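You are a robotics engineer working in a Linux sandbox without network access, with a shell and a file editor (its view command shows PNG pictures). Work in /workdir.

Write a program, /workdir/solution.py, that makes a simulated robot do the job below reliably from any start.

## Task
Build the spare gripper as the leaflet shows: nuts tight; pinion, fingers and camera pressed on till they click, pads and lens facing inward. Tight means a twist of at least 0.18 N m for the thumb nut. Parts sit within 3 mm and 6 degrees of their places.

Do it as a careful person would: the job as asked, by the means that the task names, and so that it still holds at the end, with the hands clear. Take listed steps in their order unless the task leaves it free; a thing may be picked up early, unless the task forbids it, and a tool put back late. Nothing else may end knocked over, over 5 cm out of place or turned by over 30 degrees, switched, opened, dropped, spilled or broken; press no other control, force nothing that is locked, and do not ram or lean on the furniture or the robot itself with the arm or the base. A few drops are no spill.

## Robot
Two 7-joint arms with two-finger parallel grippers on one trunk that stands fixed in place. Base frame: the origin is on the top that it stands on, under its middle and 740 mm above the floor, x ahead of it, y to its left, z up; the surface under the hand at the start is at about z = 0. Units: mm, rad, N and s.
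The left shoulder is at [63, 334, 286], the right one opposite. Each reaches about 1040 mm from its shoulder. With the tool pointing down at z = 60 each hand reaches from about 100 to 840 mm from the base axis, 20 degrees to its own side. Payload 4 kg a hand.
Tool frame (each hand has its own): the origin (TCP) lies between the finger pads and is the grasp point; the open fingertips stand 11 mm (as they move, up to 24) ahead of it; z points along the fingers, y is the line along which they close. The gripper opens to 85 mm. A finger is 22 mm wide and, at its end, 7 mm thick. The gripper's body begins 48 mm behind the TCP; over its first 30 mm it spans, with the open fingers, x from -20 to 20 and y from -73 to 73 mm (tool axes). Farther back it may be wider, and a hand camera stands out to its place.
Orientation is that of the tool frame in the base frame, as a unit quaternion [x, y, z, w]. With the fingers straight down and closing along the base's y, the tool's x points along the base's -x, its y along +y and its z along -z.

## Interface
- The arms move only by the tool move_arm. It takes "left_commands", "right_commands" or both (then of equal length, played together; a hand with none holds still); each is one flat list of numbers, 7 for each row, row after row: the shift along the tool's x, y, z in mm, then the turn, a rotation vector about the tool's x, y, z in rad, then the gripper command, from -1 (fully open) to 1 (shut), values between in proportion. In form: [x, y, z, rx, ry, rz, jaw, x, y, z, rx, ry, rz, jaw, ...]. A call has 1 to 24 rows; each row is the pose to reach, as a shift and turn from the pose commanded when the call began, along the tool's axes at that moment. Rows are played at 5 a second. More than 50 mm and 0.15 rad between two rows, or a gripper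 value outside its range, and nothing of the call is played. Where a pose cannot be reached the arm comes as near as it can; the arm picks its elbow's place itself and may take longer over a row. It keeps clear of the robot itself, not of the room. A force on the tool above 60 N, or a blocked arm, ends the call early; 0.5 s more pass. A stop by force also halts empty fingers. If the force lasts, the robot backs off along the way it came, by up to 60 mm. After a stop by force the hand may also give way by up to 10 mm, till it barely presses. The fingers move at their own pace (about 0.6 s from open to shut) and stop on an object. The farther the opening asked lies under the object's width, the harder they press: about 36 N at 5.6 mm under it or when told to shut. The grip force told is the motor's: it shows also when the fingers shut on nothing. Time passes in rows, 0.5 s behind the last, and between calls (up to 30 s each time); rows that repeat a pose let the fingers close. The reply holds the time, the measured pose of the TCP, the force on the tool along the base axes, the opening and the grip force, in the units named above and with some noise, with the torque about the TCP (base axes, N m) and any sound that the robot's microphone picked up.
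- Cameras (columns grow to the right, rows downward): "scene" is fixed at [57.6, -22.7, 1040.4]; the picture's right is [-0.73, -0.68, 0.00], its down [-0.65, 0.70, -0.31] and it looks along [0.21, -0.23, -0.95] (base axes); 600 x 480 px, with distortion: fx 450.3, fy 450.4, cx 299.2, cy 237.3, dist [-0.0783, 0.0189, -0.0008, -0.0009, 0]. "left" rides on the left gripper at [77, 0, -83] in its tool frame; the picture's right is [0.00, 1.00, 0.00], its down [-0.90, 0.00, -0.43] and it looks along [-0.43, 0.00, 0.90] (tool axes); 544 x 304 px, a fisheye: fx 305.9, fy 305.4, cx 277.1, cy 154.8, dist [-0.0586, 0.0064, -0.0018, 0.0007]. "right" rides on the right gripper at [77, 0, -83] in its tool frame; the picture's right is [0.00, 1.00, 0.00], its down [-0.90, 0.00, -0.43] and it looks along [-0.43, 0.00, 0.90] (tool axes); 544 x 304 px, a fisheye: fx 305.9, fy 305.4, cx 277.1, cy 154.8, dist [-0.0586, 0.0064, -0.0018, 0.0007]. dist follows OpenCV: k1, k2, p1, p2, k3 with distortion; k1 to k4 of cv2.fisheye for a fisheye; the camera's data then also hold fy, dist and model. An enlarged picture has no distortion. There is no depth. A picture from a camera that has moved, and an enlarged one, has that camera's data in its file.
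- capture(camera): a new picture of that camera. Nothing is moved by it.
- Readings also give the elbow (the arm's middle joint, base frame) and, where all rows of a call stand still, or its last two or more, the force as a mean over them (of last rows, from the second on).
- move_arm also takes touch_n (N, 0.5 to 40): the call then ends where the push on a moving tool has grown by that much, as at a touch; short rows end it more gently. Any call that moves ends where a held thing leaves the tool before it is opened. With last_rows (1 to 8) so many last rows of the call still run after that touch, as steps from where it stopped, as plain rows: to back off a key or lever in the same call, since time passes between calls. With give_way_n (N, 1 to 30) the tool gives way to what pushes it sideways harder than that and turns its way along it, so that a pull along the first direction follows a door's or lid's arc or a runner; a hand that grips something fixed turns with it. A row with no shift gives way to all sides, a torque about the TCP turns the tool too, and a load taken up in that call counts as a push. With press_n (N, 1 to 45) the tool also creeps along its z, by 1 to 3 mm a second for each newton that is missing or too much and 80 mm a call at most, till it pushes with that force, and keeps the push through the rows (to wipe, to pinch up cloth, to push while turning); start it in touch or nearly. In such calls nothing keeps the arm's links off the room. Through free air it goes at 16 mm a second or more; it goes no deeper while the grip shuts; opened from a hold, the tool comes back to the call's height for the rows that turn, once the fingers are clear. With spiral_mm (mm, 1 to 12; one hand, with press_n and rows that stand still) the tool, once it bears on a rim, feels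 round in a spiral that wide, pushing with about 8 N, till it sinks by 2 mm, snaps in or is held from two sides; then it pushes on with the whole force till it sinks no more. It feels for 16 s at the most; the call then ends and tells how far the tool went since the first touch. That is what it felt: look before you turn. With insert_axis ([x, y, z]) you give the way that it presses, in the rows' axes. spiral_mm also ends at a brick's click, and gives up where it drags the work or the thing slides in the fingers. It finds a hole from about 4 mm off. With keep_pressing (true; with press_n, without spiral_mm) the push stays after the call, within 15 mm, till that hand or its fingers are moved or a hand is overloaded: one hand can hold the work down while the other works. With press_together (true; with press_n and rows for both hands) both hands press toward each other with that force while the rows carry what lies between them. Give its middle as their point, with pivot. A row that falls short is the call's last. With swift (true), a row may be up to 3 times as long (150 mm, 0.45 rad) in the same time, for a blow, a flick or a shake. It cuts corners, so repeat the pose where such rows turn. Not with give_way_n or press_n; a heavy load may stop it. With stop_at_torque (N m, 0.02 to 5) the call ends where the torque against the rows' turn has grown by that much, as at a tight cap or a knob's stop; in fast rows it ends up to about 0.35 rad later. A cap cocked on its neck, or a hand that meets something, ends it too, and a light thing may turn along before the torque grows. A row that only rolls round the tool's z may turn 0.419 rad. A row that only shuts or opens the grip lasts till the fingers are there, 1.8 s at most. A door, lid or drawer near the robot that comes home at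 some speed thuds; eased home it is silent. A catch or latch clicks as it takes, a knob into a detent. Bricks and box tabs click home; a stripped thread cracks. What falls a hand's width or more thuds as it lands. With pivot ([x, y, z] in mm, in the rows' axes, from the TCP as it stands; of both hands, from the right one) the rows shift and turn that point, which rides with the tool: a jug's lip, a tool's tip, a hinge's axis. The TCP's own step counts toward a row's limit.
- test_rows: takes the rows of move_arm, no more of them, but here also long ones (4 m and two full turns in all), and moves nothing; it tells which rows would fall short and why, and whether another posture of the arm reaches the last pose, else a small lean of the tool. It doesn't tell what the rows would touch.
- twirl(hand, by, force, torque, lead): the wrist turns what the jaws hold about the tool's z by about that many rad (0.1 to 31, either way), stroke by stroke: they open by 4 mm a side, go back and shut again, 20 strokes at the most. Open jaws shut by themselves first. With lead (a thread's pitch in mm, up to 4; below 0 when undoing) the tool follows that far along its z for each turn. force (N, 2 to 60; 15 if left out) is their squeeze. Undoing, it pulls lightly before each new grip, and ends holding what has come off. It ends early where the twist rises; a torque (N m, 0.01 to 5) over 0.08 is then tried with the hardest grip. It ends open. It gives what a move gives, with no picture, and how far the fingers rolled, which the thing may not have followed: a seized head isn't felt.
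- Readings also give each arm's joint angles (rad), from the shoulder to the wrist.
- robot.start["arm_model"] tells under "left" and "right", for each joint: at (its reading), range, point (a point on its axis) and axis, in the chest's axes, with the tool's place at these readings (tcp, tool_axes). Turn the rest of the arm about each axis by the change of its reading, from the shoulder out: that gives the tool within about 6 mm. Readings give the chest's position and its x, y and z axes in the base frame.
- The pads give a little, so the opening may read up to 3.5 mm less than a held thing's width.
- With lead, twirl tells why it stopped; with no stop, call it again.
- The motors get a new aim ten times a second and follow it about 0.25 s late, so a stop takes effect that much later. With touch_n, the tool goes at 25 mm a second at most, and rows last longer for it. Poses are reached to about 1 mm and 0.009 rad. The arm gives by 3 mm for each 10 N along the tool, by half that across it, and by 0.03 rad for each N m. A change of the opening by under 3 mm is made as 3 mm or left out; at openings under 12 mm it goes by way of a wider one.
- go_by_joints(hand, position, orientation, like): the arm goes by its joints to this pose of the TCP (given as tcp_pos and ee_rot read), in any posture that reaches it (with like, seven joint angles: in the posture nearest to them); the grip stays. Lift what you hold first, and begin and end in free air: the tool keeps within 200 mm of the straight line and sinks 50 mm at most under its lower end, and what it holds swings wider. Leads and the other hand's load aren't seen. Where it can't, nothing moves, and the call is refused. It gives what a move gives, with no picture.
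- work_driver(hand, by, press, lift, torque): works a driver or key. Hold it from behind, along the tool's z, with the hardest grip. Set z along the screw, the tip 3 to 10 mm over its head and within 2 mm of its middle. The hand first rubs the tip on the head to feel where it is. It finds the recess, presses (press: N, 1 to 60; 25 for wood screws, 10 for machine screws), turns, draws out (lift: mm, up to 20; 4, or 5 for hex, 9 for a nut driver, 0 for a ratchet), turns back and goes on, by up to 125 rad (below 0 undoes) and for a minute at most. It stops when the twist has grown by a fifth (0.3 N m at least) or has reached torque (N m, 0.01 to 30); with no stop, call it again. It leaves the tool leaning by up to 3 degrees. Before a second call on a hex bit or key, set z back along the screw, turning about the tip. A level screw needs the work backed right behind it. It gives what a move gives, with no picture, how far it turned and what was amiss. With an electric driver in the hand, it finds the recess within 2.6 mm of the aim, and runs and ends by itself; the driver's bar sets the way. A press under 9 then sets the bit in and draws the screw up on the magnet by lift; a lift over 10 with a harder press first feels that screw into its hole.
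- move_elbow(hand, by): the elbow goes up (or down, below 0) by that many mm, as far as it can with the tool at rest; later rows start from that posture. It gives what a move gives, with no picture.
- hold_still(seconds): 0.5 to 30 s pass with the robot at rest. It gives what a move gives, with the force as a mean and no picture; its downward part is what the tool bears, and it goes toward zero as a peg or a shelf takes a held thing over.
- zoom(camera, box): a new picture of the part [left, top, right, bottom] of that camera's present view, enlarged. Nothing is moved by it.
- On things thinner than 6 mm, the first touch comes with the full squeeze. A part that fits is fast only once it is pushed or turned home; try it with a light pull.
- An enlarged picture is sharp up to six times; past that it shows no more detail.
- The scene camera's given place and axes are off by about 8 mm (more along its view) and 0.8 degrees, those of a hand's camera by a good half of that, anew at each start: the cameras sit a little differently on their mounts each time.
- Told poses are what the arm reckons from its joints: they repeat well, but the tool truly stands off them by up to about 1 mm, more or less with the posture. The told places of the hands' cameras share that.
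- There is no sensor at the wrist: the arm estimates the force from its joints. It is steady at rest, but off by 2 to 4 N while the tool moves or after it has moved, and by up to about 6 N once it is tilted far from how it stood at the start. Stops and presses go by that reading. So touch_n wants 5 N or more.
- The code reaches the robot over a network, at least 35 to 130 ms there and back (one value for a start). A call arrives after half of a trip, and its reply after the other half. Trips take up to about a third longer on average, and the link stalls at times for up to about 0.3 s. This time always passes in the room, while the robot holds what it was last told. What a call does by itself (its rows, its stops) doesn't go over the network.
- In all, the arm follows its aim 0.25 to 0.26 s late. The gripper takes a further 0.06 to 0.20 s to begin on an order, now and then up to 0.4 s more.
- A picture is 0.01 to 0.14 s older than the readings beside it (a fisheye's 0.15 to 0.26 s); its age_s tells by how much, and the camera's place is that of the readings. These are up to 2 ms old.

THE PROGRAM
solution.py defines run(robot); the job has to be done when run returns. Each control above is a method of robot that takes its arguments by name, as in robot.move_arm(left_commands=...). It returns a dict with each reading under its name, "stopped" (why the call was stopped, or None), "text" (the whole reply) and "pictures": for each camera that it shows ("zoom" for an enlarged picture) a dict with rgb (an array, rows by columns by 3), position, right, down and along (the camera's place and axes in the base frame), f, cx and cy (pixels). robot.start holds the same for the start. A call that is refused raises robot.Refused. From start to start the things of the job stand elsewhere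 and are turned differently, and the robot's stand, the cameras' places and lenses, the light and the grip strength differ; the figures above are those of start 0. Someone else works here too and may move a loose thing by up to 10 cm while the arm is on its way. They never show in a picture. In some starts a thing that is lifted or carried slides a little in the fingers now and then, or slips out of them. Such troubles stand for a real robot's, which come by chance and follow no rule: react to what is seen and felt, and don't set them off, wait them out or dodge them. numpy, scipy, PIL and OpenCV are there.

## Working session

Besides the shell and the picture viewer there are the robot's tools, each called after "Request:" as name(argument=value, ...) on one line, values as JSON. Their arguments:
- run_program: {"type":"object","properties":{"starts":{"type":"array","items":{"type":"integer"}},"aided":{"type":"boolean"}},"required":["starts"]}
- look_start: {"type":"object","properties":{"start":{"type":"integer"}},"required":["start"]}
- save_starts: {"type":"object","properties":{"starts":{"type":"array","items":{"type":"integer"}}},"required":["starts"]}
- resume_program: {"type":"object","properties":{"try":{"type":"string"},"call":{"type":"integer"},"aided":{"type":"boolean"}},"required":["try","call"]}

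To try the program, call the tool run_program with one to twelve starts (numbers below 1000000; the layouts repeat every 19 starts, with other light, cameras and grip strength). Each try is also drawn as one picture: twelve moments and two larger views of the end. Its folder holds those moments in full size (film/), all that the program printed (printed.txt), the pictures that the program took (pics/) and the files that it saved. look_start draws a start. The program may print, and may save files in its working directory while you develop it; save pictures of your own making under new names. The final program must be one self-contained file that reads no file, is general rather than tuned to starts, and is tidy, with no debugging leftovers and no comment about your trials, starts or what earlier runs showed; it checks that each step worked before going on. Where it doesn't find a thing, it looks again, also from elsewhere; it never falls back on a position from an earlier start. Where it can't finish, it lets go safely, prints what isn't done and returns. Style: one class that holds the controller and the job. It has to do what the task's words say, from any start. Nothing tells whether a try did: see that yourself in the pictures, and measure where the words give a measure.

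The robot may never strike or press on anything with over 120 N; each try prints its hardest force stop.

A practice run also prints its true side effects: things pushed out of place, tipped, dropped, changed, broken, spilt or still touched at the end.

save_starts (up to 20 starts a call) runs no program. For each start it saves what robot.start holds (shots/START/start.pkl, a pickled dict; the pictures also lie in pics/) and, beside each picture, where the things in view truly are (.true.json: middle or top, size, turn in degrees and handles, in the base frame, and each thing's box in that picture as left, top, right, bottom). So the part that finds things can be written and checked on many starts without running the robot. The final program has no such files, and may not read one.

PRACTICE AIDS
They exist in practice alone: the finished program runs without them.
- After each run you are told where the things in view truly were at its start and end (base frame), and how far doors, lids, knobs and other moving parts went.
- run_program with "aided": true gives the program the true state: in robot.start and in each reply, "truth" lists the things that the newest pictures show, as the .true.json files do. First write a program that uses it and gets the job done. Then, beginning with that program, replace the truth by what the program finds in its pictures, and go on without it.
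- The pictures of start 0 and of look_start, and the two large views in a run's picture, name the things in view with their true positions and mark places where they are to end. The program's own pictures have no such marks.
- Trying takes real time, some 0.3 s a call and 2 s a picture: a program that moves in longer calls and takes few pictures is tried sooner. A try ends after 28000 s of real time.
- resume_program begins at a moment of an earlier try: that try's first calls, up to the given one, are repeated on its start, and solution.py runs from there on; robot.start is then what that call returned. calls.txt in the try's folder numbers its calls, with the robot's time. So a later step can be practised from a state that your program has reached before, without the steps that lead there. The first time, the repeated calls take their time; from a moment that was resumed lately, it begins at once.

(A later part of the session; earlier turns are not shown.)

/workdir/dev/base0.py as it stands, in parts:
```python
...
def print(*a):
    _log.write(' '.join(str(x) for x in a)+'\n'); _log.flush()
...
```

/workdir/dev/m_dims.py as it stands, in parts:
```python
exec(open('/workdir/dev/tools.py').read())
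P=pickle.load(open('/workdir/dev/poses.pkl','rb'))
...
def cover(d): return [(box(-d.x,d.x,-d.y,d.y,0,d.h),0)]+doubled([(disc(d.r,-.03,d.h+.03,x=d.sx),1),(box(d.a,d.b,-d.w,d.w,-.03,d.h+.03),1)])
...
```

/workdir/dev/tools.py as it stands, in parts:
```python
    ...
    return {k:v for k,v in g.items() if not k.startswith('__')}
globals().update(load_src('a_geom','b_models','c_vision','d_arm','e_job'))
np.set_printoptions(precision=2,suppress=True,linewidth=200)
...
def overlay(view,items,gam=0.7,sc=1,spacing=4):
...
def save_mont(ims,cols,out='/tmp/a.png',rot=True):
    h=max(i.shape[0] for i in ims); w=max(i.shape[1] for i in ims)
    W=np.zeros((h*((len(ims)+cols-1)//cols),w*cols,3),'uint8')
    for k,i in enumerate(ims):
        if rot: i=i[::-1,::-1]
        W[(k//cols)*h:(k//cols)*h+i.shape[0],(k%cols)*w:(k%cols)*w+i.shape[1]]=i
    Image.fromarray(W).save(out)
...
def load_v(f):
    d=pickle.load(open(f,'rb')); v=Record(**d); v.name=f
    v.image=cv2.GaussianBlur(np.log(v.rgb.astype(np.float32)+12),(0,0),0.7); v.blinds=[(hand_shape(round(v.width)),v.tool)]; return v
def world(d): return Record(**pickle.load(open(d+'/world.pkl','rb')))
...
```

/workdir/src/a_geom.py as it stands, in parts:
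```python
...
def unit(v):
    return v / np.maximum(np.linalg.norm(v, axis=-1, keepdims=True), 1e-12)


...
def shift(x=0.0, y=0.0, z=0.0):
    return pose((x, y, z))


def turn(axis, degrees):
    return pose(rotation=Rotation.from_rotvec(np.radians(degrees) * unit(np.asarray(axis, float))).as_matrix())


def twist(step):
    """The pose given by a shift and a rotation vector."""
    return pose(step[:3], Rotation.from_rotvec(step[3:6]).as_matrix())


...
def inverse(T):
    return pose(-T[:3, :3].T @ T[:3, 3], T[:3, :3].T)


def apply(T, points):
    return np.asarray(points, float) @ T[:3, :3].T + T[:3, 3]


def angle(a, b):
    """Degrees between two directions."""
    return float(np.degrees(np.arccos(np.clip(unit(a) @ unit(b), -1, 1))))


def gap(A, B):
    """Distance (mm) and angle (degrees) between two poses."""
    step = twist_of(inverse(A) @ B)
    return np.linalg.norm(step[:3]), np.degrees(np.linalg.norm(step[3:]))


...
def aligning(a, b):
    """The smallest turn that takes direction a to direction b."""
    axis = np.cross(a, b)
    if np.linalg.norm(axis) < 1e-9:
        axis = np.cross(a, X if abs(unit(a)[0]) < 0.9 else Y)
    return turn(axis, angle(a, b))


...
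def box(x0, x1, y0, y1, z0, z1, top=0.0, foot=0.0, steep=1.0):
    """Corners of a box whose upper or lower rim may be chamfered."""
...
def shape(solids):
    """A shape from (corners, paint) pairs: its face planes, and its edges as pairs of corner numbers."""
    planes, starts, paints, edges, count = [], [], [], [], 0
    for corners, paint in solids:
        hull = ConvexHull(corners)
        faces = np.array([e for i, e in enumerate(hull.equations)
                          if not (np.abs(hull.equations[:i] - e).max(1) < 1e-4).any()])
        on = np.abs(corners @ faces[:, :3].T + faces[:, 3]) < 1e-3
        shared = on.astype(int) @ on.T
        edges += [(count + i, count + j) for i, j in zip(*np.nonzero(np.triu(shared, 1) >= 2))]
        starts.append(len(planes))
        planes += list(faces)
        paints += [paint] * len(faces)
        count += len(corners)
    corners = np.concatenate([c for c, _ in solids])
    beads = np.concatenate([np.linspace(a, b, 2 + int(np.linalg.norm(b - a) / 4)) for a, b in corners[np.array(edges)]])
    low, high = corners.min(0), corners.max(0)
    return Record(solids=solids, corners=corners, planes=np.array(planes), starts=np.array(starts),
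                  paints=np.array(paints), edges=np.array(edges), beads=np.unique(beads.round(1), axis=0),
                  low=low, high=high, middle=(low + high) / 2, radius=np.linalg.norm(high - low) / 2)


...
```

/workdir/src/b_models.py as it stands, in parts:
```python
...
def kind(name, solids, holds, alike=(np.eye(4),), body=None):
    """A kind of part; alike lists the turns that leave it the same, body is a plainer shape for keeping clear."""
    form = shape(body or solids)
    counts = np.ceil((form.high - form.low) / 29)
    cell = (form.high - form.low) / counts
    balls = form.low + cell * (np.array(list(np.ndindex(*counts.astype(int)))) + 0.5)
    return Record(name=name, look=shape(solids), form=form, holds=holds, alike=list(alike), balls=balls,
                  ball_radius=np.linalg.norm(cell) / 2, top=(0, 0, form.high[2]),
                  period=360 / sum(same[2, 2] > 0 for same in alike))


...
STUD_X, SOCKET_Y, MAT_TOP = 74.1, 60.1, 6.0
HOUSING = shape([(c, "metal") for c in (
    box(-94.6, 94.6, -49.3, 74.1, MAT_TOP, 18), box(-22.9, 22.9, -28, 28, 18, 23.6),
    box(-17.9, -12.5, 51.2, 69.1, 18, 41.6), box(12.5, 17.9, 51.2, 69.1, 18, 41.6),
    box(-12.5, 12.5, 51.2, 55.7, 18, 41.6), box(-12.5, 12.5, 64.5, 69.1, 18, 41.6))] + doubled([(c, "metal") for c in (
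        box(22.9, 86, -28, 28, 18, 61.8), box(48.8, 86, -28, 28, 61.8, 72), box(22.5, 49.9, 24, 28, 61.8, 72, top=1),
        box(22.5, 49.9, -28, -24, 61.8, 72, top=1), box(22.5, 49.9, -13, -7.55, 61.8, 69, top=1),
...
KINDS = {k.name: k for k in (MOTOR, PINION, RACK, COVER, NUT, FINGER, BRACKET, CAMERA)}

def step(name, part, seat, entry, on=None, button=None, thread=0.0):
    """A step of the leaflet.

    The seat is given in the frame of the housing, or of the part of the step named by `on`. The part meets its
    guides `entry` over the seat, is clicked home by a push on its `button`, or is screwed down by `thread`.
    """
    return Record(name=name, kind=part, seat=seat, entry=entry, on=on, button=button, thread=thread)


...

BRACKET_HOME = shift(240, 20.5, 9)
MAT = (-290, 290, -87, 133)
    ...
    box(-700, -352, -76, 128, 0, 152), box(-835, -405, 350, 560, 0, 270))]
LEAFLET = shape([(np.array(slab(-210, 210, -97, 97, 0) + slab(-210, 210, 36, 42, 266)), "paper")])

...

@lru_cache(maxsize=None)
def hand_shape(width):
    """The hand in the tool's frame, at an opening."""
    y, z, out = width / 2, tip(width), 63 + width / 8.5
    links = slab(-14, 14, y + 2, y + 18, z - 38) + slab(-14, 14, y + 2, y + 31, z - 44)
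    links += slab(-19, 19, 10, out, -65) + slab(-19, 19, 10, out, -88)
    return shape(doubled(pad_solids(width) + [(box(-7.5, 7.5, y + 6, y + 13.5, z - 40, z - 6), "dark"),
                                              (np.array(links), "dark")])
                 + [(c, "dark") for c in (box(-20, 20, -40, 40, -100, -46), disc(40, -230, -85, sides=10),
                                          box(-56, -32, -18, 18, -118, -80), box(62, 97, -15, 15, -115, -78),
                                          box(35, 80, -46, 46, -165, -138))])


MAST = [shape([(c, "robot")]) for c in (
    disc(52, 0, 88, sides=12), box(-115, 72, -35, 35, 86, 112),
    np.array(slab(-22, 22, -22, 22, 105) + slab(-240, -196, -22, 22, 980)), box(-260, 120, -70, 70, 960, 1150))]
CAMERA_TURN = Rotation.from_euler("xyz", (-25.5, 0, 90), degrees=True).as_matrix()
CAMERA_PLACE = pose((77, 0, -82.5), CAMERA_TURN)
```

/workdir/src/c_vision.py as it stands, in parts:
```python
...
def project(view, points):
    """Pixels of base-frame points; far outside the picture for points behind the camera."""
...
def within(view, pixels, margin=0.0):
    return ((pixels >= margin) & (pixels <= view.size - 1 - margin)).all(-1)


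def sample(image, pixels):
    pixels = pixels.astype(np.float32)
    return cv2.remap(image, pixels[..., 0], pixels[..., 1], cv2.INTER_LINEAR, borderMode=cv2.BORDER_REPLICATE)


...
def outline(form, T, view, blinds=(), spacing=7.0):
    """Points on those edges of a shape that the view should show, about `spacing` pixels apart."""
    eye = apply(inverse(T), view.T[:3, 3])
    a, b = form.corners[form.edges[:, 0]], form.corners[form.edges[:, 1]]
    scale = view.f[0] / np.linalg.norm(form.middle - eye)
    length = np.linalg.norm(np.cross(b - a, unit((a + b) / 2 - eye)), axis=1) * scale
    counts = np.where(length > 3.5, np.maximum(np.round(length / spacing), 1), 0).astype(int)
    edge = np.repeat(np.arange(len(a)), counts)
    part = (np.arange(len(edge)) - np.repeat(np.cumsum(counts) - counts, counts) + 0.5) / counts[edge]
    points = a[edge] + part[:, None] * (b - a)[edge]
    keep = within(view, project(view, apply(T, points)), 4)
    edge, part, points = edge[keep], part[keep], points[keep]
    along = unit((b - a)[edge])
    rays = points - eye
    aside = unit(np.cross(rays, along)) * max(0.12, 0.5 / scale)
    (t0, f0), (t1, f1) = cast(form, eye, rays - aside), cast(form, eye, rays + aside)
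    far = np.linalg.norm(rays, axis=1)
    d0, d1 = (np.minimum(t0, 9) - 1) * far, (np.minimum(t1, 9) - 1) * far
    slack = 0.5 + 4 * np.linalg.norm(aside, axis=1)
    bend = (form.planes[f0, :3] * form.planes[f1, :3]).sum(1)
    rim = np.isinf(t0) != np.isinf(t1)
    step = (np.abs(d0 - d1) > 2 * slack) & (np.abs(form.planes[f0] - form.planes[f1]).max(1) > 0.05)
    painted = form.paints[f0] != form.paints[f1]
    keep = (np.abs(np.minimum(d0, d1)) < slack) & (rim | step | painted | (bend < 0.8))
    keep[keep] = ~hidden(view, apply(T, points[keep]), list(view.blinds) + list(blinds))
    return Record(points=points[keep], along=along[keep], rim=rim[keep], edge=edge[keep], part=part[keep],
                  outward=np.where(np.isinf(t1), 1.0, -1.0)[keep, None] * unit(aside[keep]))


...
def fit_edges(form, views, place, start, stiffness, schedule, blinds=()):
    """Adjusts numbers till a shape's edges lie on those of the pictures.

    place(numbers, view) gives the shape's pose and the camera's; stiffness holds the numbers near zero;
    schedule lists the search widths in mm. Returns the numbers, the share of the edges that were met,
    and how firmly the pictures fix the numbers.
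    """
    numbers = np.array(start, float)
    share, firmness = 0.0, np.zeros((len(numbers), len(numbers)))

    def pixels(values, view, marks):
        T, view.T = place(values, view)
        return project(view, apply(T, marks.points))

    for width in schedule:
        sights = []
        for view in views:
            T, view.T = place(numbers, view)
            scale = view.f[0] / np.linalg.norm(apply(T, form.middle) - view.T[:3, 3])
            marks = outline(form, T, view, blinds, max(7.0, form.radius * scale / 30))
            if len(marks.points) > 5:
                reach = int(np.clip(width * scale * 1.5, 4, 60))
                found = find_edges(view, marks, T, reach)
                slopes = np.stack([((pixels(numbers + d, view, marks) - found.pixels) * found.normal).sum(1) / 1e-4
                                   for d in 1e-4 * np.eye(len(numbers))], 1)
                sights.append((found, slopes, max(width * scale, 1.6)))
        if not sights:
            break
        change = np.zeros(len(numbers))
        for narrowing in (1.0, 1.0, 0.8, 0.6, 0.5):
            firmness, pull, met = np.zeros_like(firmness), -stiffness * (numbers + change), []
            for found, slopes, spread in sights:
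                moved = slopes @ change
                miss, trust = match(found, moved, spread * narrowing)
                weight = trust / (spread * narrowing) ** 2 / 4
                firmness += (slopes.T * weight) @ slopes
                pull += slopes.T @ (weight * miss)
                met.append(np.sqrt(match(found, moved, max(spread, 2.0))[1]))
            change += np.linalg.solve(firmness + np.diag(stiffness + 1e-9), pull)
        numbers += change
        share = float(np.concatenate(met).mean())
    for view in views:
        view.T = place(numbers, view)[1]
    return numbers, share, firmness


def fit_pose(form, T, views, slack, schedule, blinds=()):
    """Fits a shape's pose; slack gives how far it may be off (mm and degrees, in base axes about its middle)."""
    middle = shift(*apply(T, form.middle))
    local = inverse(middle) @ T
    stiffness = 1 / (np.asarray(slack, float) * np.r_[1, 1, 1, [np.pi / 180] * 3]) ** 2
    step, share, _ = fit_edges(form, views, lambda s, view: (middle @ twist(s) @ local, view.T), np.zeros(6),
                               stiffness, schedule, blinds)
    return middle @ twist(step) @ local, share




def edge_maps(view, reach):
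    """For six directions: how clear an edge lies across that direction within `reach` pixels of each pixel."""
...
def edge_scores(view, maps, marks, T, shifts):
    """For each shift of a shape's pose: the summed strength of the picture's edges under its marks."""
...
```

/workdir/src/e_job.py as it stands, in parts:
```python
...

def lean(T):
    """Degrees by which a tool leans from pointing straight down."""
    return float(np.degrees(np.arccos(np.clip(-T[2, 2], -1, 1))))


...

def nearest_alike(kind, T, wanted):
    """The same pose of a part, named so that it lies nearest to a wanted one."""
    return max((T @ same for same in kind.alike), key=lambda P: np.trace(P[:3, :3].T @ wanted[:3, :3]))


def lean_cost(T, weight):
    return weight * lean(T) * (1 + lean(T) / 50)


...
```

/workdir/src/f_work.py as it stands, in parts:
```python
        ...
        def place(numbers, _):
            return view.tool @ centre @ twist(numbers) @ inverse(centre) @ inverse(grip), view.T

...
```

View /tmp/a.png

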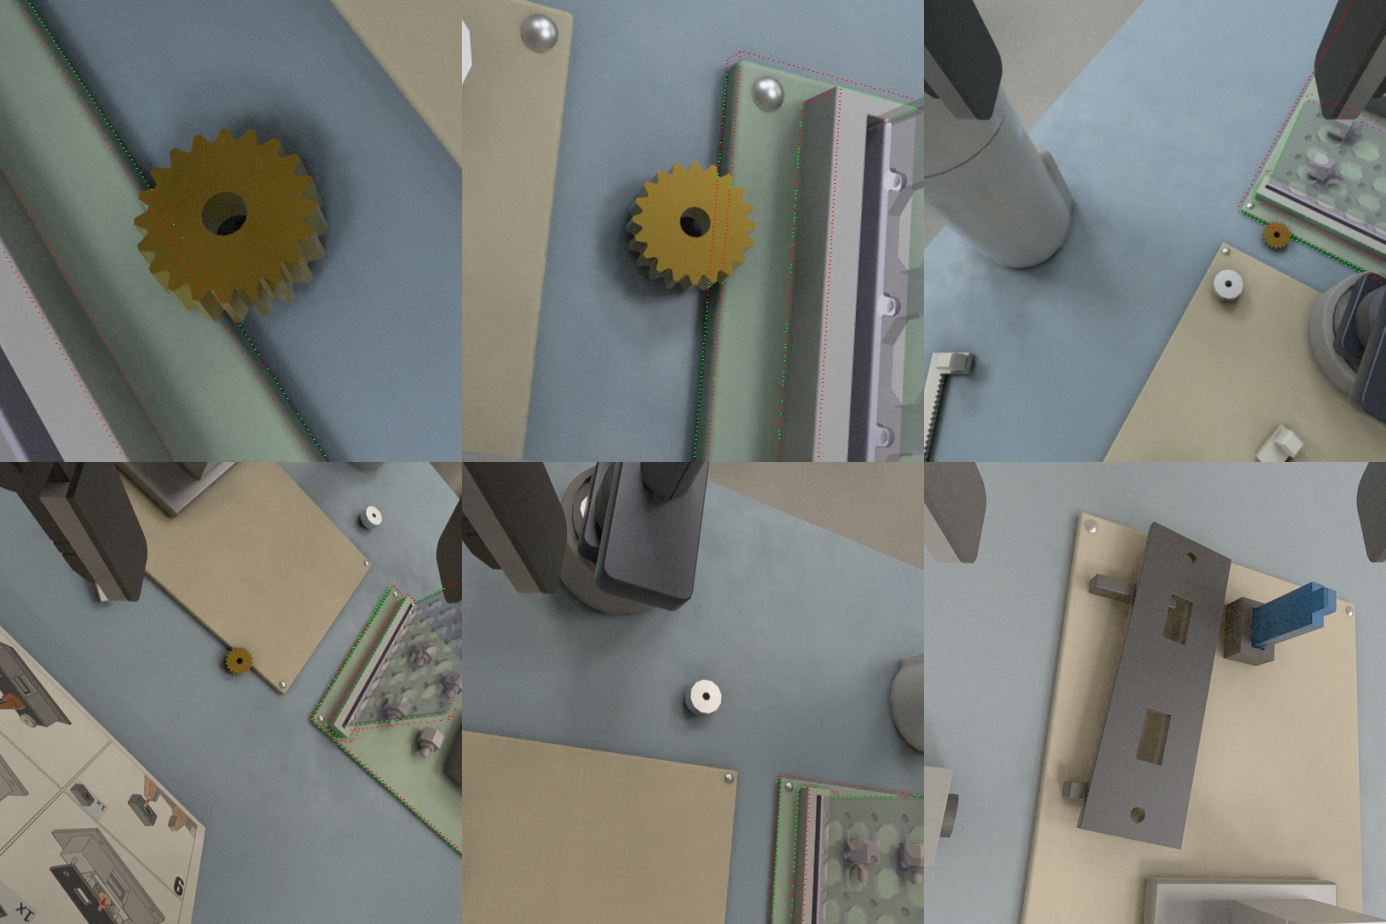

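```bash
cd /workdir && python - <<'E'
s=open('src/b_models.py').read()
a=s.index("BRACKET_HOME"); b=s.index("LEAFLET = ")
s=s[:a]+'''# The bench round the housing, as (x0, x1, y0, y1): its top, the kit's mat and the mat of the kit next to it.
TABLE, MAT, NEXT_MAT = (-1200, 565, -337, 563), (-290, 290, -87, 133), (-950, -330, -85, 133)
FLAT = [shape([(c, "bench")]) for c in (box(-1200, 600, -400, 600, -60, 0), box(*MAT, 0, MAT_TOP), box(*NEXT_MAT, 0, MAT_TOP))]
FITTINGS = [shape([(c, "bench")]) for c in (
    box(222, 258, 7.5, 33.5, MAT_TOP, 24), box(135, 145, 73, 127, MAT_TOP, 17.5), box(235, 245, 73, 127, MAT_TOP, 17.5),
    box(-377, -346, -79, 128, 0, 25), box(-367, -356, -74, 124, 0, 152), box(-950, -377, -85, 133, 0, 45),
    box(-835, -405, 350, 560, 0, 270), box(-1200, 660, 570, 630, 0, 1500), box(590, 650, -900, 630, 0, 1500))]
'''+s[b:]
open('src/b_models.py','w').write(s)

s=open('src/e_job.py').read()
a=s.index("@lru_cache(maxsize=None)\ndef rests"); b=s.index("def lean(T)")
s=s[:a]+s[b:]
a=s.index("def nearest_alike"); b=s.index("def lean_cost")
na=s[a:b]; s=s[:a]+s[b:]
open('src/e_job.py','w').write(s)

s=open('src/b_models.py').read()
a=s.index("def step(name")
s=s[:a]+'''@lru_cache(maxsize=None)
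def rests(name):
    """The poses in which a kind of part can lie on a level top, with its middle over the origin."""
    kind, found = KINDS[name], []
    solids = [corners for corners, paint in kind.form.solids if paint != "hole"]
    corners = np.concatenate(solids)
    centre = np.average([c.mean(0) for c in solids], 0, [ConvexHull(c).volume for c in solids])
    for plane in sorted(ConvexHull(corners).equations, key=lambda plane: plane[2]):
        T = aligning(plane[:3], -Z)
        points = apply(T, corners)
        foot = ConvexHull(points[points[:, 2] < points[:, 2].min() + 0.1, :2], qhull_options="QJ")
        steady = (foot.equations @ np.r_[apply(T, centre)[:2], 1]).max() < -0.7
        if steady and all(angle(same[:3, :3] @ plane[:3], -P[2, :3]) > 8 for P in found for same in kind.alike):
            found.append(shift(*-apply(T, kind.form.middle)[:2], -points[:, 2].min()) @ T)
    return found


'''+na+s[a:]
open('src/b_models.py','w').write(s)

s=open('src/c_vision.py').read()
s=s.replace('''    schedule lists the search widths in mm. Returns the numbers, the share of the edges that were met,
    and how firmly the pictures fix the numbers.
    """
    numbers = np.array(start, float)
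    share, firmness = 0.0, np.zeros((len(numbers), len(numbers)))
''','''    schedule lists the search widths in mm. Returns the numbers, the share of the edges that were met,
    and the length of all edges in view.
    """
    numbers = np.array(start, float)
    share = length = 0.0
''')
s=s.replace('''        sights = []
        for view in views:
            T, view.T = place(numbers, view)
            scale = view.f[0] / np.linalg.norm(apply(T, form.middle) - view.T[:3, 3])
            marks = outline(form, T, view, blinds, max(7.0, form.radius * scale / 30))
            if len(marks.points) > 5:
''','''        sights, length = [], 0.0
        for view in views:
            T, view.T = place(numbers, view)
            scale = view.f[0] / np.linalg.norm(apply(T, form.middle) - view.T[:3, 3])
            spacing = max(7.0, form.radius * scale / 30)
            marks = outline(form, T, view, blinds, spacing)
            if len(marks.points) > 5:
                length += len(marks.points) * spacing / scale
''')
s=s.replace("firmness, pull, met = np.zeros_like(firmness), -stiffness","firmness, pull, met = np.diag(stiffness + 1e-9), -stiffness").replace("np.linalg.solve(firmness + np.diag(stiffness + 1e-9), pull)","np.linalg.solve(firmness, pull)").replace("return numbers, share, firmness","return numbers, share, length")
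s=s.replace('''    step, share, _ = fit_edges(form, views, lambda s, view: (middle @ twist(s) @ local, view.T), np.zeros(6),
                               stiffness, schedule, blinds)
    return middle @ twist(step) @ local, share
''','''    step, share, length = fit_edges(form, views, lambda s, view: (middle @ twist(s) @ local, view.T), np.zeros(6),
                                    stiffness, schedule, blinds)
    return Record(T=middle @ twist(step) @ local, share=share, length=length)
''')
s=s.replace('''    return Record(points=points[keep], along=along[keep], rim=rim[keep], edge=edge[keep], part=part[keep],
                  outward=np.where(np.isinf(t1), 1.0, -1.0)[keep, None] * unit(aside[keep]))''','''    return Record(points=points[keep], along=along[keep])''')
s=s.replace("    edge, part, points = edge[keep], part[keep], points[keep]\n    along = unit((b - a)[edge])\n","    points, along = points[keep], unit((b - a)[edge[keep]])\n")
open('src/c_vision.py','w').write(s)
E
cat > src/cc_find.py <<'E'
# ---------------------------------------------------------------- finding things by colour
# Tones are lightness, warmth and greenness: logarithms of colour ratios, counted from the bare table's.

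TONES = np.array([[1 / 3, 1, -0.5], [1 / 3, 0, 1], [1 / 3, -1, -0.5]], np.float32)
MAT_TONES = ((MAT, (0.1, 0.47, 0.04)), (NEXT_MAT, (0.0, 0.25, 0.15)))
PAINTS = {"dark": ((-9, 0.05, -0.1), (-0.4, 0.36, 0.07)), "grey": ((-0.9, 0.1, -0.1), (0.4, 0.35, 0.07)),
          "steel": ((-0.7, 0.09, -0.1), (9, 0.39, 0.07)), "cream": ((-0.6, 0.2, -0.1), (9, 0.41, 0.07)),
          "brass": ((-9, 0.68, 0.12), (9, 9, 9)), "orange": ((-9, 0.75, -9), (9, 9, 0.14)),
          "blue": ((-9, -9, -9), (9, -0.12, 9))}


def inset(rectangle, x, y):
    """How far points lie inside of a rectangle."""
    return np.minimum.reduce([x - rectangle[0], rectangle[1] - x, y - rectangle[2], rectangle[3] - y])


def shadow_mask(view, blinds):
    """The pixels that the (shape, pose) pairs cover."""
    mask = np.zeros(view.size[::-1], np.float32)
    for form, T in blinds:
        for beads in form.frames:
            pixels = project(view, apply(T, beads))
            pixels = pixels[(np.abs(pixels) < 9e3).all(1)]
            if len(pixels) > 2:
                cv2.fillConvexPoly(mask, cv2.convexHull(pixels.round().astype(np.int32)), 1)
    return mask


def top_view(view, frame, centre, half, cell, height=3.0):
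    """A picture laid flat on a square of the bench, with what differs there from the bare bench."""
    steps = np.arange(-half, half + 1, cell)
    x, y = np.meshgrid(centre[0] + steps, centre[1] + steps)
    points = apply(frame, np.stack([x, y, np.full_like(x, height)], 2))
    pixels = project(view, points)
    scale = view.f[0] / np.linalg.norm(points[len(x) // 2, len(x) // 2] - view.T[:3, 3])
    tones = sample(cv2.GaussianBlur(view.image, (0, 0), max(0.5 * cell * scale, 0.5)), pixels) @ TONES - view.table
    seen = within(view, pixels, 1) & (sample(view.mask, pixels) < 0.01) & (inset(TABLE, x, y) > 8)
    bare, rim = np.zeros_like(tones), np.zeros_like(seen)
    for mat, tone in MAT_TONES:
        bare[inset(mat, x, y) > 0] = tone
        rim |= np.abs(inset(mat, x, y)) < 3 + 3 / scale
    odd = tones - bare
    sheen = cv2.medianBlur(np.clip(128 + 200 * odd[..., 1] * seen, 0, 255).astype(np.uint8), int(55 / cell) * 2 + 1)
    warmer = odd[..., 1] - np.clip((sheen - 128.0) / 200, -0.06, 0.1)
    strong = (tones[..., 1] > 0.7) | (tones[..., 1] < -0.15) | (tones[..., 0] < -0.85) | (tones[..., 0] > 0.55)
    return Record(x=x, y=y, points=points, tones=tones, odd=odd, known=seen & (strong | ~rim),
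                  thing=seen & (strong | ~rim & (np.abs(warmer) > 0.07)))


def painted(top, paints):
    """Where a top view shows a thing of one of these paints."""
    ranges = [PAINTS[paint] for paint in paints if paint in PAINTS]
    return top.thing & np.any([((top.tones > low) & (top.tones < high)).all(2) for low, high in ranges], 0)


def blobs(top, cell):
    """Patches of a top view that may be parts, each with the kinds that its colour and size allow."""
    found, solid = [], np.ones((int(5 / cell) + 1,) * 2, np.uint8)
    for paints in (("brass",), ("orange",), ("blue",), ("dark", "steel", "cream")):
        labels, count = ndimage.label(cv2.morphologyEx(painted(top, paints).astype(np.uint8), cv2.MORPH_OPEN, solid))
        for label in np.flatnonzero(np.bincount(labels.ravel())[1:] * cell ** 2 > 110) + 1:
            patch = labels == label
            kinds = [kind for kind in KINDS.values() if kind.paint in paints
                     and painted(top, [kind.paint])[patch].sum() > max(0.25 * patch.sum(), kind.form.radius ** 2 / 4 / cell ** 2)]
            found.append(Record(points=top.points[patch], kinds=kinds))
    return found


def match_outlines(kind, poses, views, tops, frame):
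    """Slides the shadows of poses over top views; gives each one's best score and the pose moved to that place."""
    solids = [corners for corners, paint in kind.form.solids if paint != "hole"]
    ends, corners = np.cumsum([len(c) for c in solids])[:-1], np.concatenate(solids)
    found = []
    for T in poses:
        score, pull, firmness = 0.0, np.zeros(3), np.diag([1e-4, 1e-4, 0.03])
        middle = apply(T, kind.form.middle)
        for view, top in zip(views, tops):
            eye, points = view.T[:3, 3], np.r_[apply(T, corners), [middle]]
            flat = eye + (points - eye) * ((top.points[0, 0, 2] - eye[2]) / (points[:, 2] - eye[2]))[:, None]
            cells = apply(inverse(frame), flat)[:, :2] / top.cell
            cells -= cells.min(0)
            stamp = np.zeros(np.minimum(cells.max(0)[::-1].astype(int) + 2, top.x.shape), np.float32)
            for part in np.split((16 * cells[:-1]).astype(np.int32), ends):
                cv2.fillConvexPoly(stamp, cv2.convexHull(part), 1, shift=4)
            fits = cv2.matchTemplate(top.evidence, stamp, cv2.TM_CCORR)
            best = np.unravel_index(fits.argmax(), fits.shape)
            spot = top.points[0, 0] + frame[:3, :2] @ (cells[-1] + best[::-1]) * top.cell
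            across = np.eye(3) - np.outer(unit(spot - eye), unit(spot - eye))
            score, pull, firmness = score + fits[best] * top.cell ** 2, pull + across @ (spot - middle), firmness + across
        found.append(Record(score=score, T=shift(*np.linalg.solve(firmness, pull)) @ T))
    return sorted(found, key=lambda guess: -guess.score)


def distinct(kind, guesses, degrees, count):
    """The first few guesses that are turned differently from each other."""
    kept = []
    for guess in guesses:
        if len(kept) < count and all(gap(nearest_alike(kind, guess.T, k.T), k.T)[1] > degrees for k in kept):
            kept.append(guess)
    return kept


def recognise(kind, views, frame, near, spread, blinds):
    """Poses of a part that lies within `spread` of a point, the likeliest first."""
    form, cell, tops = kind.form, max(kind.form.radius / 30, 1.0), []
    for view in views:
        eye = view.T[:3, 3]
        level = max(near[2] - 15, 3)
        spot = apply(inverse(frame), eye + (near - eye) * (level - eye[2]) / (near[2] - eye[2]))
        top = top_view(view, frame, spot, 1.3 * form.radius + spread, cell, level)
        top.cell, own = cell, painted(top, set(kind.look.paints))
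        top.evidence = np.where(own, 1, np.where(top.known, -0.25 if kind.paint == "steel" else -0.7, 0)).astype(np.float32)
        tops.append(top)
    poses = [shift(*near[:2], level) @ turn(Z, yaw) @ rest for rest in rests(kind.name)
             for period in [kind.period if abs(rest[2, 2]) > 0.99 else 360]
             for yaw in np.linspace(0, period, int(period * form.radius / 350) + 1, endpoint=False)]
    level_guesses = distinct(kind, match_outlines(kind, poses, views, tops, frame), 25, 6)
    tilts = [turn(apply(turn(Z, azimuth), X), tilt) for azimuth in range(0, 360, 45) for tilt in (14, 28)]
    poses = [shift(*middle) @ tilt @ shift(*-middle) @ guess.T
             for guess in level_guesses[:3] for middle in [apply(guess.T, form.middle)] for tilt in tilts]
    guesses = level_guesses + distinct(kind, match_outlines(kind, poses, views, tops, frame), 12, 5)
    guesses = [guess for guess in guesses if guess.score > 0.6 * max(g.score for g in guesses) > 0]
    scales = [view.f[0] / np.linalg.norm(near - view.T[:3, 3]) for view in views]
    maps = [edge_maps(view, 1.2 * scale) for view, scale in zip(views, scales)] if guesses else []
    shifts = np.mgrid[-6:6.1:1.5, -6:6.1:1.5, -4:4.1:2].reshape(3, -1).T
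    fits = []
    for guess in guesses:
        scores = sum(edge_scores(view, edges, outline(kind.look, guess.T, view, blinds, 2.5 * scale), guess.T, shifts)
                     for view, edges, scale in zip(views, maps, scales))
        T = shift(*shifts[(scores * (1 - 0.01 * np.linalg.norm(shifts, axis=1))).argmax()]) @ guess.T
        T = fit_pose(kind.look, T, views, [3, 3, 2, 12, 12, 12], (3, 2, 1.2), blinds).T
        for spin in (0, 1 / 3, 2 / 3) if len(kind.alike) > 4 else (0,):
            fit = fit_pose(kind.look, T @ turn(Z, spin * kind.period), views, [2, 2, 1.5, 8, 8, 8], (1.2, 0.7, 0.4), blinds)
            fit.colour = guess.score
            fit.score = (fit.share - 0.5) * fit.length
            fits.append(fit)
    return distinct(kind, sorted(fits, key=lambda fit: -fit.score), 20, 2)
E
python - <<'E'
s=open('/workdir/src/a_geom.py').read()
s=s.replace("planes, starts, paints, edges, count = [], [], [], [], 0","planes, starts, paints, edges, frames, count = [], [], [], [], [], 0")
s=s.replace('''        edges += [(count + i, count + j) for i, j in zip(*np.nonzero(np.triu(shared, 1) >= 2))]
''','''        pairs = np.argwhere(np.triu(shared, 1) >= 2)
        edges += list(count + pairs)
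        frames.append(np.concatenate([np.linspace(a, b, 2 + int(np.linalg.norm(b - a) / 4)) for a, b in corners[pairs]]))
''')
s=s.replace('''    beads = np.concatenate([np.linspace(a, b, 2 + int(np.linalg.norm(b - a) / 4)) for a, b in corners[np.array(edges)]])
''','''    beads = np.unique(np.concatenate(frames).round(1), axis=0)
''').replace("beads=np.unique(beads.round(1), axis=0),","frames=frames, beads=beads,")
open('/workdir/src/a_geom.py','w').write(s)
s=open('/workdir/src/b_models.py').read()
s=s.replace("return Record(name=name, look=shape(solids), form=form, holds=holds, alike=list(alike), balls=balls,\n                  ball_radius","return Record(name=name, look=shape(solids), paint=solids[0][1], form=form, holds=holds, alike=list(alike),\n                  balls=balls, ball_radius")
open('/workdir/src/b_models.py','w').write(s)
s=open('/workdir/dev/tools.py').read()
s=s.replace("'c_vision','d_arm'","'c_vision','cc_find','d_arm'")
s+='''
def prep(v,W):
    B=[(f,W.H) for f in FITTINGS[:6]]+[(HOUSING,W.H)]
    v.mask=shadow_mask(v,v.blinds+B); v.table=np.zeros(3)
    eye=v.T[:3,3]; a=v.T[:3,:3]@np.r_[(v.size/2-v.centre)/v.f,1]; c=apply(inverse(W.H),eye-a*eye[2]/a[2])
    top=top_view(v,W.H,c,eye[2]*300/v.f[0],4); v.table=np.median(top.odd[top.known],0); return B
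'''
open('/workdir/dev/tools.py','w').write(s)
E
cat > dev/t_rec.py <<'E'
exec(open('/workdir/dev/tools.py').read())
import time
P=pickle.load(open('/workdir/dev/poses.pkl','rb')); rng=np.random.default_rng(0)
names=sys.argv[1].split(','); nv=int(sys.argv[2]); bad=[]
for name in names:
  k=KINDS[name]; res=[]; t0=time.time()
  for n,fs,T,sh,t in P.values():
    if n!=name: continue
    W=world(os.path.dirname(fs[0])); V=[load_v(f) for f in fs[:nv]]
    for v in V: B=prep(v,W)
    near=apply(T,k.form.middle)+rng.normal(size=3)*[6,6,0]; near[2]=15 if name!='bracket' else 45
    R=recognise(k,V,W.H,near,25,B)
    if not R: res.append('none'); bad.append((V,k,T)); continue
    r=R[0]; Q=nearest_alike(k,r.T,T); d=np.linalg.norm(apply(Q,k.form.middle)-apply(T,k.form.middle)); a=gap(Q,T)[1]
    ok=d<(1.5 if nv>1 else 6) and a<(4 if nv>1 else 12) or r.share>sh+.05
    res.append('%s%.2f/%.2f'%('' if ok else '[%s %.0f %.0f]'%(fs[0].split('start')[1][:6],d,a),r.share,R[1].score/r.score if len(R)>1 else 0))
    if not ok: bad.append((V,k,r.T))
  print(name,'%.1fs'%((time.time()-t0)/len(res)),*res)
if bad: save_mont([cv2.resize(overlay(V[0],[(k.look,T)]),None,fx=.6,fy=.6,interpolation=cv2.INTER_AREA) for V,k,T in bad[:8]],4)
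E
python -c "
exec(open('/workdir/dev/tools.py').read())
for n in KINDS: print(n,*[T[2,:3] for T in rests(n)])"
export OMP_NUM_THREADS=1 OPENBLAS_NUM_THREADS=1; (python dev/t_rec.py motor,pinion,rack,cover 2 > /tmp/o1 2>&1; cp /tmp/a.png /tmp/b.png) & python dev/t_rec.py nut,finger,bracket,camera 2; wait; cat /tmp/o1
```

```text
motor [0. 0. 1.] [ 0. -1.  0.] [-1.  0.  0.] [-0.49  0.   -0.87] [-0.  0. -1.]
pinion [0. 0. 1.] [-0.99  0.16 -0.  ]
rack [0. 0. 1.] [0. 1. 0.] [1. 0. 0.] [-0.29 -0.96 -0.  ] [ 0.    0.77 -0.64]
cover [0. 0. 1.] [0. 1. 0.] [1. 0. 0.]
nut [0. 0. 1.] [ 0.63 -0.13  0.77] [ 0.97  0.26 -0.  ] [-0.  0. -1.]
finger [0. 0. 1.] [-1.    0.    0.02] [ 0.    1.   -0.05] [ 0.   -1.   -0.05] [ 0.96  0.   -0.27]
bracket [0. 0. 1.] [1. 0. 0.] [0. 1. 0.] [-0.  0. -1.]
camera [0. 0. 1.] [0.   0.87 0.49] [-1.  0.  0.] [1. 0. 0.] [ 0. -1.  0.] [ 0.  1. -0.] [-0.  0. -1.]
nut 2.3s 0.93/0.29 [19/p07 5 180]0.54/-1.44 0.79/-0.08 0.82/0.00 none none 0.96/0.21 0.89/0.16 [23/p05 5 180]0.58/-0.27 0.93/0.21 0.73/-0.11 0.94/0.19 none none 0.92/0.27 0.79/0.06 none none 0.76/-0.18 [31/p07 5 180]0.57/-1.12
finger 1.5s 0.86/0.14 0.86/-0.06 [20/p06 47 6]0.29/1.11 [20/p08 32 20]0.32/1.24 none none none none 0.92/-0.10 0.82/-0.12 0.86/-0.14 0.75/-0.12 none none 0.88/-0.15 0.85/-0.03 none none 0.84/0.28 0.94/-0.12
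bracket 0.9s 0.81/-0.24 [20/p04 5 4]0.53/-1.26 none none [23/p04 5 8]0.44/4.44 [24/p04 27 179]0.59/0.10 none [28/p04 10 180]0.71/0.30 none [31/p04 5 10]0.53/-1.02
camera 0.8s 0.91/0.63 0.87/0.61 none none 0.85/0.54 0.69/0.40 none 0.91/0.60 none none
numpy/_core/fromnumeric.py:3860: RuntimeWarning: Mean of empty slice.
  return _methods._mean(a, axis=axis, dtype=dtype,
numpy/_core/_methods.py:136: RuntimeWarning: invalid value encountered in divide
  ret = um.true_divide(
cc_find:43: RuntimeWarning: invalid value encountered in cast
motor 1.7s 0.91/0.37 0.78/0.62 none none 0.83/0.18 0.77/0.38 none 0.90/0.52 none 0.84/0.54
pinion 3.5s 0.82/-0.04 0.87/-0.11 none 0.93/-0.19 0.92/-0.64 0.95/-0.16 none 0.91/-0.05 none none
rack 1.2s 0.79/-0.08 0.81/-0.43 [20/p01 65 84]0.12/1.06 [20/p02 27 84]0.18/1.04 none none none 0.80/-0.48 0.85/-0.37 0.77/-0.35 0.76/-0.21 none none 0.82/-0.67 0.86/-0.04 none none 0.86/-0.45 0.78/0.06
cover 0.9s [19/p03 23 20]0.53/-1.24 [20/p03 63 52]0.16/1.07 none none 0.87/-0.38 [24/p03 75 9]0.38/2.13 none 0.86/0.00 none 0.93/0.00
numpy/_core/fromnumeric.py:3860: RuntimeWarning: Mean of empty slice.
  return _methods._mean(a, axis=axis, dtype=dtype,
numpy/_core/_methods.py:136: RuntimeWarning: invalid value encountered in divide
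  ret = um.true_divide(
cc_find:43: RuntimeWarning: invalid value encountered in cast
```

```bash
cd /workdir && python - <<'E'
s=open('src/cc_find.py').read()
s=s.replace('''            pixels = project(view, apply(T, beads))
            pixels = pixels[(np.abs(pixels) < 9e3).all(1)]
''','''            points = apply(T, beads)
            pixels = project(view, points[(points - view.T[:3, 3]) @ view.T[:3, 2] > 32])
''')
open('src/cc_find.py','w').write(s)
E
export OMP_NUM_THREADS=1 OPENBLAS_NUM_THREADS=1; (python dev/t_rec.py motor,pinion,rack,cover 2 > /tmp/o1 2>&1; cp /tmp/a.png /tmp/b.png) & python dev/t_rec.py nut,finger,bracket,camera 2; wait; cat /tmp/o1
```

```text
nut 2.4s 0.93/0.29 [19/p07 5 180]0.54/-1.44 0.79/-0.08 0.82/0.00 0.95/0.27 0.96/-0.35 0.96/0.21 0.89/0.16 [23/p05 5 180]0.58/-0.27 0.93/0.21 0.73/-0.11 0.94/0.19 0.91/0.15 0.84/-0.60 0.92/0.27 0.79/0.06 0.94/-0.27 0.95/0.24 0.76/-0.18 [31/p07 5 180]0.57/-1.12
finger 1.7s 0.86/0.14 0.86/-0.06 0.80/0.17 0.82/-0.25 0.87/-0.00 0.89/0.13 0.92/-0.01 0.90/-0.08 0.92/-0.10 0.82/-0.12 0.86/-0.14 0.75/-0.12 0.79/0.01 0.75/-0.21 0.88/-0.15 0.85/-0.03 0.75/0.02 0.83/-0.01 0.84/0.28 0.94/-0.12
bracket 0.9s 0.81/-0.24 [20/p04 5 4]0.53/-1.26 0.87/0.39 0.93/-0.28 [23/p04 5 8]0.44/4.44 [24/p04 27 179]0.59/0.10 0.82/-0.05 [28/p04 10 180]0.71/0.30 [30/p04 6 11]0.56/-1.02 [31/p04 5 10]0.53/-1.02
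camera 1.3s 0.91/0.63 0.87/0.61 0.88/0.48 0.82/0.32 0.85/0.54 0.69/0.40 0.80/0.49 0.91/0.60 0.88/0.56 0.68/0.30
motor 1.8s 0.91/0.37 0.78/0.62 0.82/0.20 0.86/0.24 0.83/0.18 0.77/0.38 0.83/0.48 0.90/0.52 [30/p00 11 177]0.59/-1.21 0.84/0.54
pinion 4.9s 0.82/-0.04 0.87/-0.11 0.86/-0.13 0.93/-0.21 0.92/-0.64 0.95/-0.16 0.89/-0.41 0.91/-0.05 0.93/-0.62 0.75/-0.03
rack 1.3s 0.79/-0.08 0.81/-0.43 0.69/-1.26 0.76/-0.17 0.85/0.04 0.84/-0.00 0.80/-0.77 0.80/-0.48 0.85/-0.37 0.78/-0.35 0.76/-0.21 0.78/-0.83 0.77/-0.10 0.82/-0.67 0.86/-0.04 0.76/-0.36 0.78/-0.24 0.86/-0.45 0.78/0.06
cover 1.0s [19/p03 26 21]0.53/-1.29 0.87/0.01 [21/p03 20 1]0.43/1.05 0.95/0.06 0.87/0.10 0.86/-0.09 0.90/-0.57 0.86/0.00 0.95/0.00 0.93/0.00
```

```bash
cd /workdir && python - <<'E'
s=open('src/cc_find.py').read()
s=s.replace('''    """Poses of a part that lies within `spread` of a point, the likeliest first."""
    form, cell, tops = kind.form, max(kind.form.radius / 30, 1.0), []
    for view in views:
        eye = view.T[:3, 3]
        level = max(near[2] - 15, 3)
        spot = apply(inverse(frame), eye + (near - eye) * (level - eye[2]) / (near[2] - eye[2]))
        top = top_view(view, frame, spot, 1.3 * form.radius + spread, cell, level)
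''','''    """Poses of a part that lies within `spread` of a point of the surface under it, the likeliest first."""
    form, cell, level, tops = kind.form, max(kind.form.radius / 30, 1.0), near[2], []
    for view in views:
        away = near - view.T[:3, 3]
        spot = apply(inverse(frame), near + away * min(form.radius / 2, 20) / -away[2])
        top = top_view(view, frame, spot, 1.4 * form.radius + spread, cell, level)
''')
s=s.replace("np.diag([1e-4, 1e-4, 0.03])","np.diag([1e-4, 1e-4, 0.01])")
a=s.index("        T = fit_pose(kind.look, T, views, [3, 3, 2, 12")
s=s[:a]+'''        fits.append(fit_pose(kind.look, T, views, [8, 8, 6, 12, 12, 12], (3.5, 2, 1.2), blinds))
    spins = (0, 1 / 3, 2 / 3) if len(kind.alike) > 4 else (0,)
    fits = [fit_pose(kind.look, fit.T @ turn(Z, spin * kind.period), views, [6, 6, 4, 8, 8, 8], (1.2, 0.7, 0.4), blinds)
            for fit in distinct(kind, sorted(fits, key=merit, reverse=True), 4, 4) for spin in spins]
    return distinct(kind, sorted(fits, key=merit, reverse=True), 20, 2)
'''
s=s.replace("def recognise(",'''def merit(fit):
    """By how many mm a fit's edges are borne out more than by chance."""
    return (fit.share - 0.5) * fit.length


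def recognise(''')
open('src/cc_find.py','w').write(s)
s=open('dev/t_rec.py').read()
s=s.replace("near[2]=15 if name!='bracket' else 45","near[2]=3").replace("R[1].score/r.score","merit(R[1])/merit(r)")
open('dev/t_rec.py','w').write(s)
E
cat > /tmp/t.py <<'E'
exec(open('/workdir/dev/tools.py').read())
P=pickle.load(open('/workdir/dev/poses.pkl','rb')); ims=[]
for key in ('start19/p07','start23/p05','start30/p00','start19/p03','start20/p04','start23/p04'):
    n,fs,T,sh,t=[p for f,p in P.items() if key in f][0]; k=KINDS[n]; W=world(os.path.dirname(fs[0]))
    for f in fs:
        v=load_v(f); prep(v,W); c=apply(inverse(W.H),T[:3,3]); r=1.4*k.form.radius+15
        top=top_view(v,W.H,c,r,r/80); own=painted(top,set(k.look.paints))
        a=sample(v.rgb,project(v,top.points)); b=np.where(own,255,np.where(top.known,0,100)).astype('uint8')
        ims.append(np.hstack([a,np.dstack([b]*3)]))
save_mont(ims,4)
E
python /tmp/t.py
```

```text
(no output)
```

View /tmp/a.png

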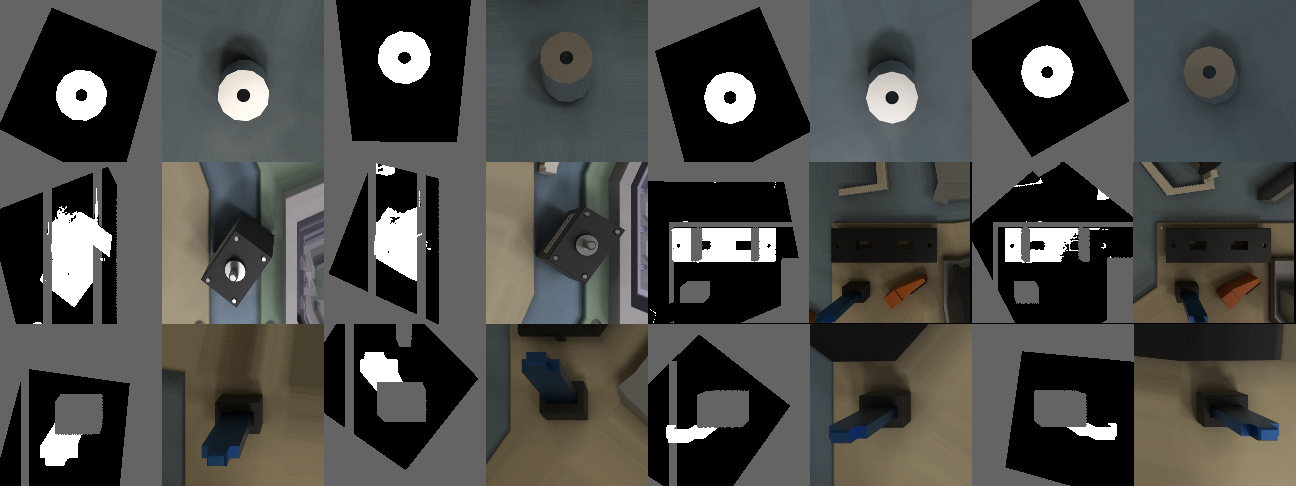

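```bash
cd /workdir && python - <<'E'
s=open('src/cc_find.py').read()
s=s.replace('"dark": ((-9, 0.05, -0.1), (-0.4, 0.36, 0.07))','"dark": ((-9, 0.05, -0.1), (-0.2, 0.36, 0.07))')
s=s.replace('''    solids = [corners for corners, paint in kind.form.solids if paint != "hole"]
    ends, corners = np.cumsum([len(c) for c in solids])[:-1], np.concatenate(solids)
    found = []
    for T in poses:
''','''    solids = [corners for corners, paint in kind.form.solids if paint != "hole"]
    ends, corners = np.cumsum([len(c) for c in solids])[:-1], np.concatenate(solids)
    found = []
    for T in poses:
        if kind.paint == "steel" and abs(T[2, 2]) > 0.6:  # Its sides mirror the bench, so only the upper face shows.
            body = solids[0]
            ends, corners = [], body[(body[:, 2] - body[:, 2].mean()) * T[2, 2] > 0]
        elif kind.paint == "steel":
            ends, corners = [], solids[0]
''')
a=s.index("        top.evidence = np.where"); b=s.index("    scales = [")
s=s[:a]+'''        top.evidence = np.where(own, 1, np.where(top.thing, -0.1, -0.7) * top.known).astype(np.float32)
        tops.append(top)
    tilts = [turn(apply(turn(Z, azimuth), X), tilt) for azimuth in range(0, 360, 45) for tilt in (14, 28)]
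    guesses = []
    for rest in rests(kind.name):
        period = kind.period if abs(rest[2, 2]) > 0.99 else 360
        yaws = np.linspace(0, period, int(period * form.radius / 350) + 1, endpoint=False)
        poses = [shift(*near) @ turn(Z, yaw) @ rest for yaw in yaws]
        guesses.append(distinct(kind, match_outlines(kind, poses, views, tops, frame), 40, 2))
    upright, guesses = guesses[0][0], sorted(sum(guesses, []), key=lambda guess: -guess.score)
    leaning = []
    for guess in distinct(kind, [upright] + guesses, 1, 4):
        middle = shift(*apply(guess.T, form.middle))
        poses = [middle @ tilt @ inverse(middle) @ guess.T for tilt in tilts]
        leaning += match_outlines(kind, poses, views, tops, frame)[:2]
    guesses = distinct(kind, [upright] + guesses[:7] + leaning, 5, 16)
    guesses = [guess for guess in guesses if guess.score > 0.6 * max(g.score for g in guesses) > 0]
'''+s[b:]
s=s.replace("form, cell, level, tops = kind.form, max(kind.form.radius / 30, 1.0), near[2], []","form, cell, tops = kind.form, max(kind.form.radius / 30, 1.0), []").replace("spread, cell, level)","spread, cell, near[2])")
open('src/cc_find.py','w').write(s)
s=open('dev/tools.py').read()
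s=s.replace("v.table=np.median(top.odd[top.known],0); return B","v.table=table_tone(top,v.table); return B")
open('dev/tools.py','w').write(s)
s=open('src/cc_find.py').read()
s=s.replace("def painted(",'''def table_tone(top, earlier):
    """The bare table's tone in a top view that counts from an earlier one; that stays if too little bench shows."""
    odd = top.odd[top.known]
    if len(odd) < 150:
        return earlier
    warmths = np.linspace(-0.5, 0.5, 51)
    alike = np.abs(odd[:, 1] - warmths[:, None]) < 0.05
    return earlier + np.median(odd[alike[alike.sum(1).argmax()]], 0)


def painted(''')
open('src/cc_find.py','w').write(s)
E
export OMP_NUM_THREADS=1 OPENBLAS_NUM_THREADS=1; for n in 2 1; do (python dev/t_rec.py motor,pinion,rack,cover $n > /tmp/o1 2>&1; cp /tmp/a.png /tmp/b.png) & python dev/t_rec.py nut,finger,bracket,camera $n; wait; cat /tmp/o1; done
```

```text
nut 1.5s 0.93/0.30 0.86/0.21 0.78/-0.01 0.82/-0.01 0.95/0.26 0.96/0.00 0.95/0.21 0.89/0.15 0.98/0.24 0.93/0.23 0.74/-0.14 0.94/0.19 0.91/0.15 0.84/-0.60 0.92/0.26 0.79/0.14 0.94/0.17 0.95/0.24 0.76/-0.18 0.94/0.24
finger 1.6s 0.86/-0.12 0.86/-0.11 0.81/-0.09 0.82/-0.25 0.87/-0.29 0.89/0.02 0.92/-0.18 0.90/-0.10 0.92/-0.04 0.82/-0.11 0.86/-0.11 0.75/-0.08 0.79/0.03 0.75/-0.21 0.88/-0.19 0.85/-0.14 0.75/-0.09 0.83/-0.01 0.84/0.00 0.94/-0.08
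bracket 0.8s 0.82/0.51 0.70/0.27 0.87/0.39 0.93/0.44 0.87/0.56 0.69/0.97 0.82/0.59 0.81/0.51 0.93/0.11 0.90/0.53
camera 1.4s 0.91/0.63 0.87/0.64 0.88/0.48 0.82/0.32 0.85/0.54 0.69/0.40 0.80/0.49 0.91/0.60 0.88/0.56 0.68/0.30
motor 1.7s 0.91/0.37 0.78/0.62 0.82/0.22 0.86/0.22 0.80/0.18 0.77/0.38 0.83/0.48 0.90/0.52 [30/p00 6 159]0.49/21.86 0.84/0.54
pinion 2.4s 0.82/-0.20 0.87/-0.58 0.86/-0.14 0.93/-0.46 0.92/-0.64 0.95/-0.10 0.89/-0.69 0.91/-0.11 0.93/-0.45 0.74/-0.05
rack 1.0s 0.79/-0.28 0.81/-0.17 0.68/-0.13 0.76/-0.07 0.85/-0.07 0.84/-0.06 0.80/-0.78 0.80/-0.37 0.85/-0.53 0.77/-0.13 0.75/-0.50 0.78/-0.48 0.77/-0.44 0.82/-0.61 0.86/0.09 0.72/-0.23 0.78/-0.23 0.86/-0.44 0.78/-0.33
cover 1.0s 0.93/0.46 0.87/-0.02 0.90/-0.45 0.95/-0.04 0.87/-0.15 0.86/-0.41 0.90/-0.78 0.86/-0.60 0.95/-0.42 0.93/-0.33
nut 0.9s 0.92/0.25 0.95/0.25 0.95/0.23 0.99/0.27 0.98/0.34 0.96/0.29 0.98/0.23 0.95/0.24 0.97/0.24 0.97/0.22 0.99/0.29 0.97/0.00 0.98/0.34 0.91/0.23 0.98/0.31 0.94/0.35 0.97/0.29 0.93/0.26 0.95/0.30 0.97/0.26
finger 0.9s 0.90/0.07 0.86/0.09 0.90/0.18 0.90/0.20 0.93/-0.18 [21/p08 1 90]0.59/0.08 0.94/0.31 0.92/-0.05 0.96/-0.00 0.82/0.12 0.93/0.27 0.86/-0.00 0.93/-0.16 0.90/0.10 0.94/-0.02 0.92/-0.24 0.90/0.31 0.88/0.18 0.89/-0.10 0.97/-0.06
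bracket 0.5s 0.92/0.56 0.94/0.53 0.93/-0.05 0.95/0.09 0.86/0.09 0.92/0.10 0.90/0.52 0.95/0.51 0.94/0.47 0.87/0.58
camera 0.4s 0.90/0.69 0.83/0.63 0.91/0.56 0.81/0.33 0.94/0.72 0.85/0.66 0.81/0.43 0.96/0.36 0.93/0.60 0.87/0.61
motor 0.9s 0.92/0.26 0.86/0.31 0.87/0.19 0.85/0.47 0.86/0.38 [24/p00 11 123]0.50/83.44 0.84/0.30 0.90/0.24 0.86/0.16 0.88/0.33
pinion 1.6s 0.93/0.05 0.95/0.02 0.94/-0.16 0.94/-0.33 0.94/-0.21 0.95/-0.16 0.93/-0.26 0.97/-0.01 0.95/-0.24 0.91/-0.05
rack 0.6s 0.82/-0.20 0.88/-0.05 0.85/0.12 0.85/0.29 0.84/0.20 0.85/-0.25 0.90/-0.14 0.81/-0.12 0.86/-0.13 0.84/0.00 0.81/0.39 0.82/-0.33 0.88/0.03 0.83/-0.07 0.88/-0.08 0.86/-0.18 0.86/-0.05 0.87/0.14 0.84/0.03
cover 0.5s 0.95/0.59 [20/p03 7 7]0.79/-0.92 0.90/-0.21 0.96/0.05 0.95/0.04 0.94/-0.20 0.89/-0.14 0.90/-0.22 0.95/-0.01 0.78/0.42
```

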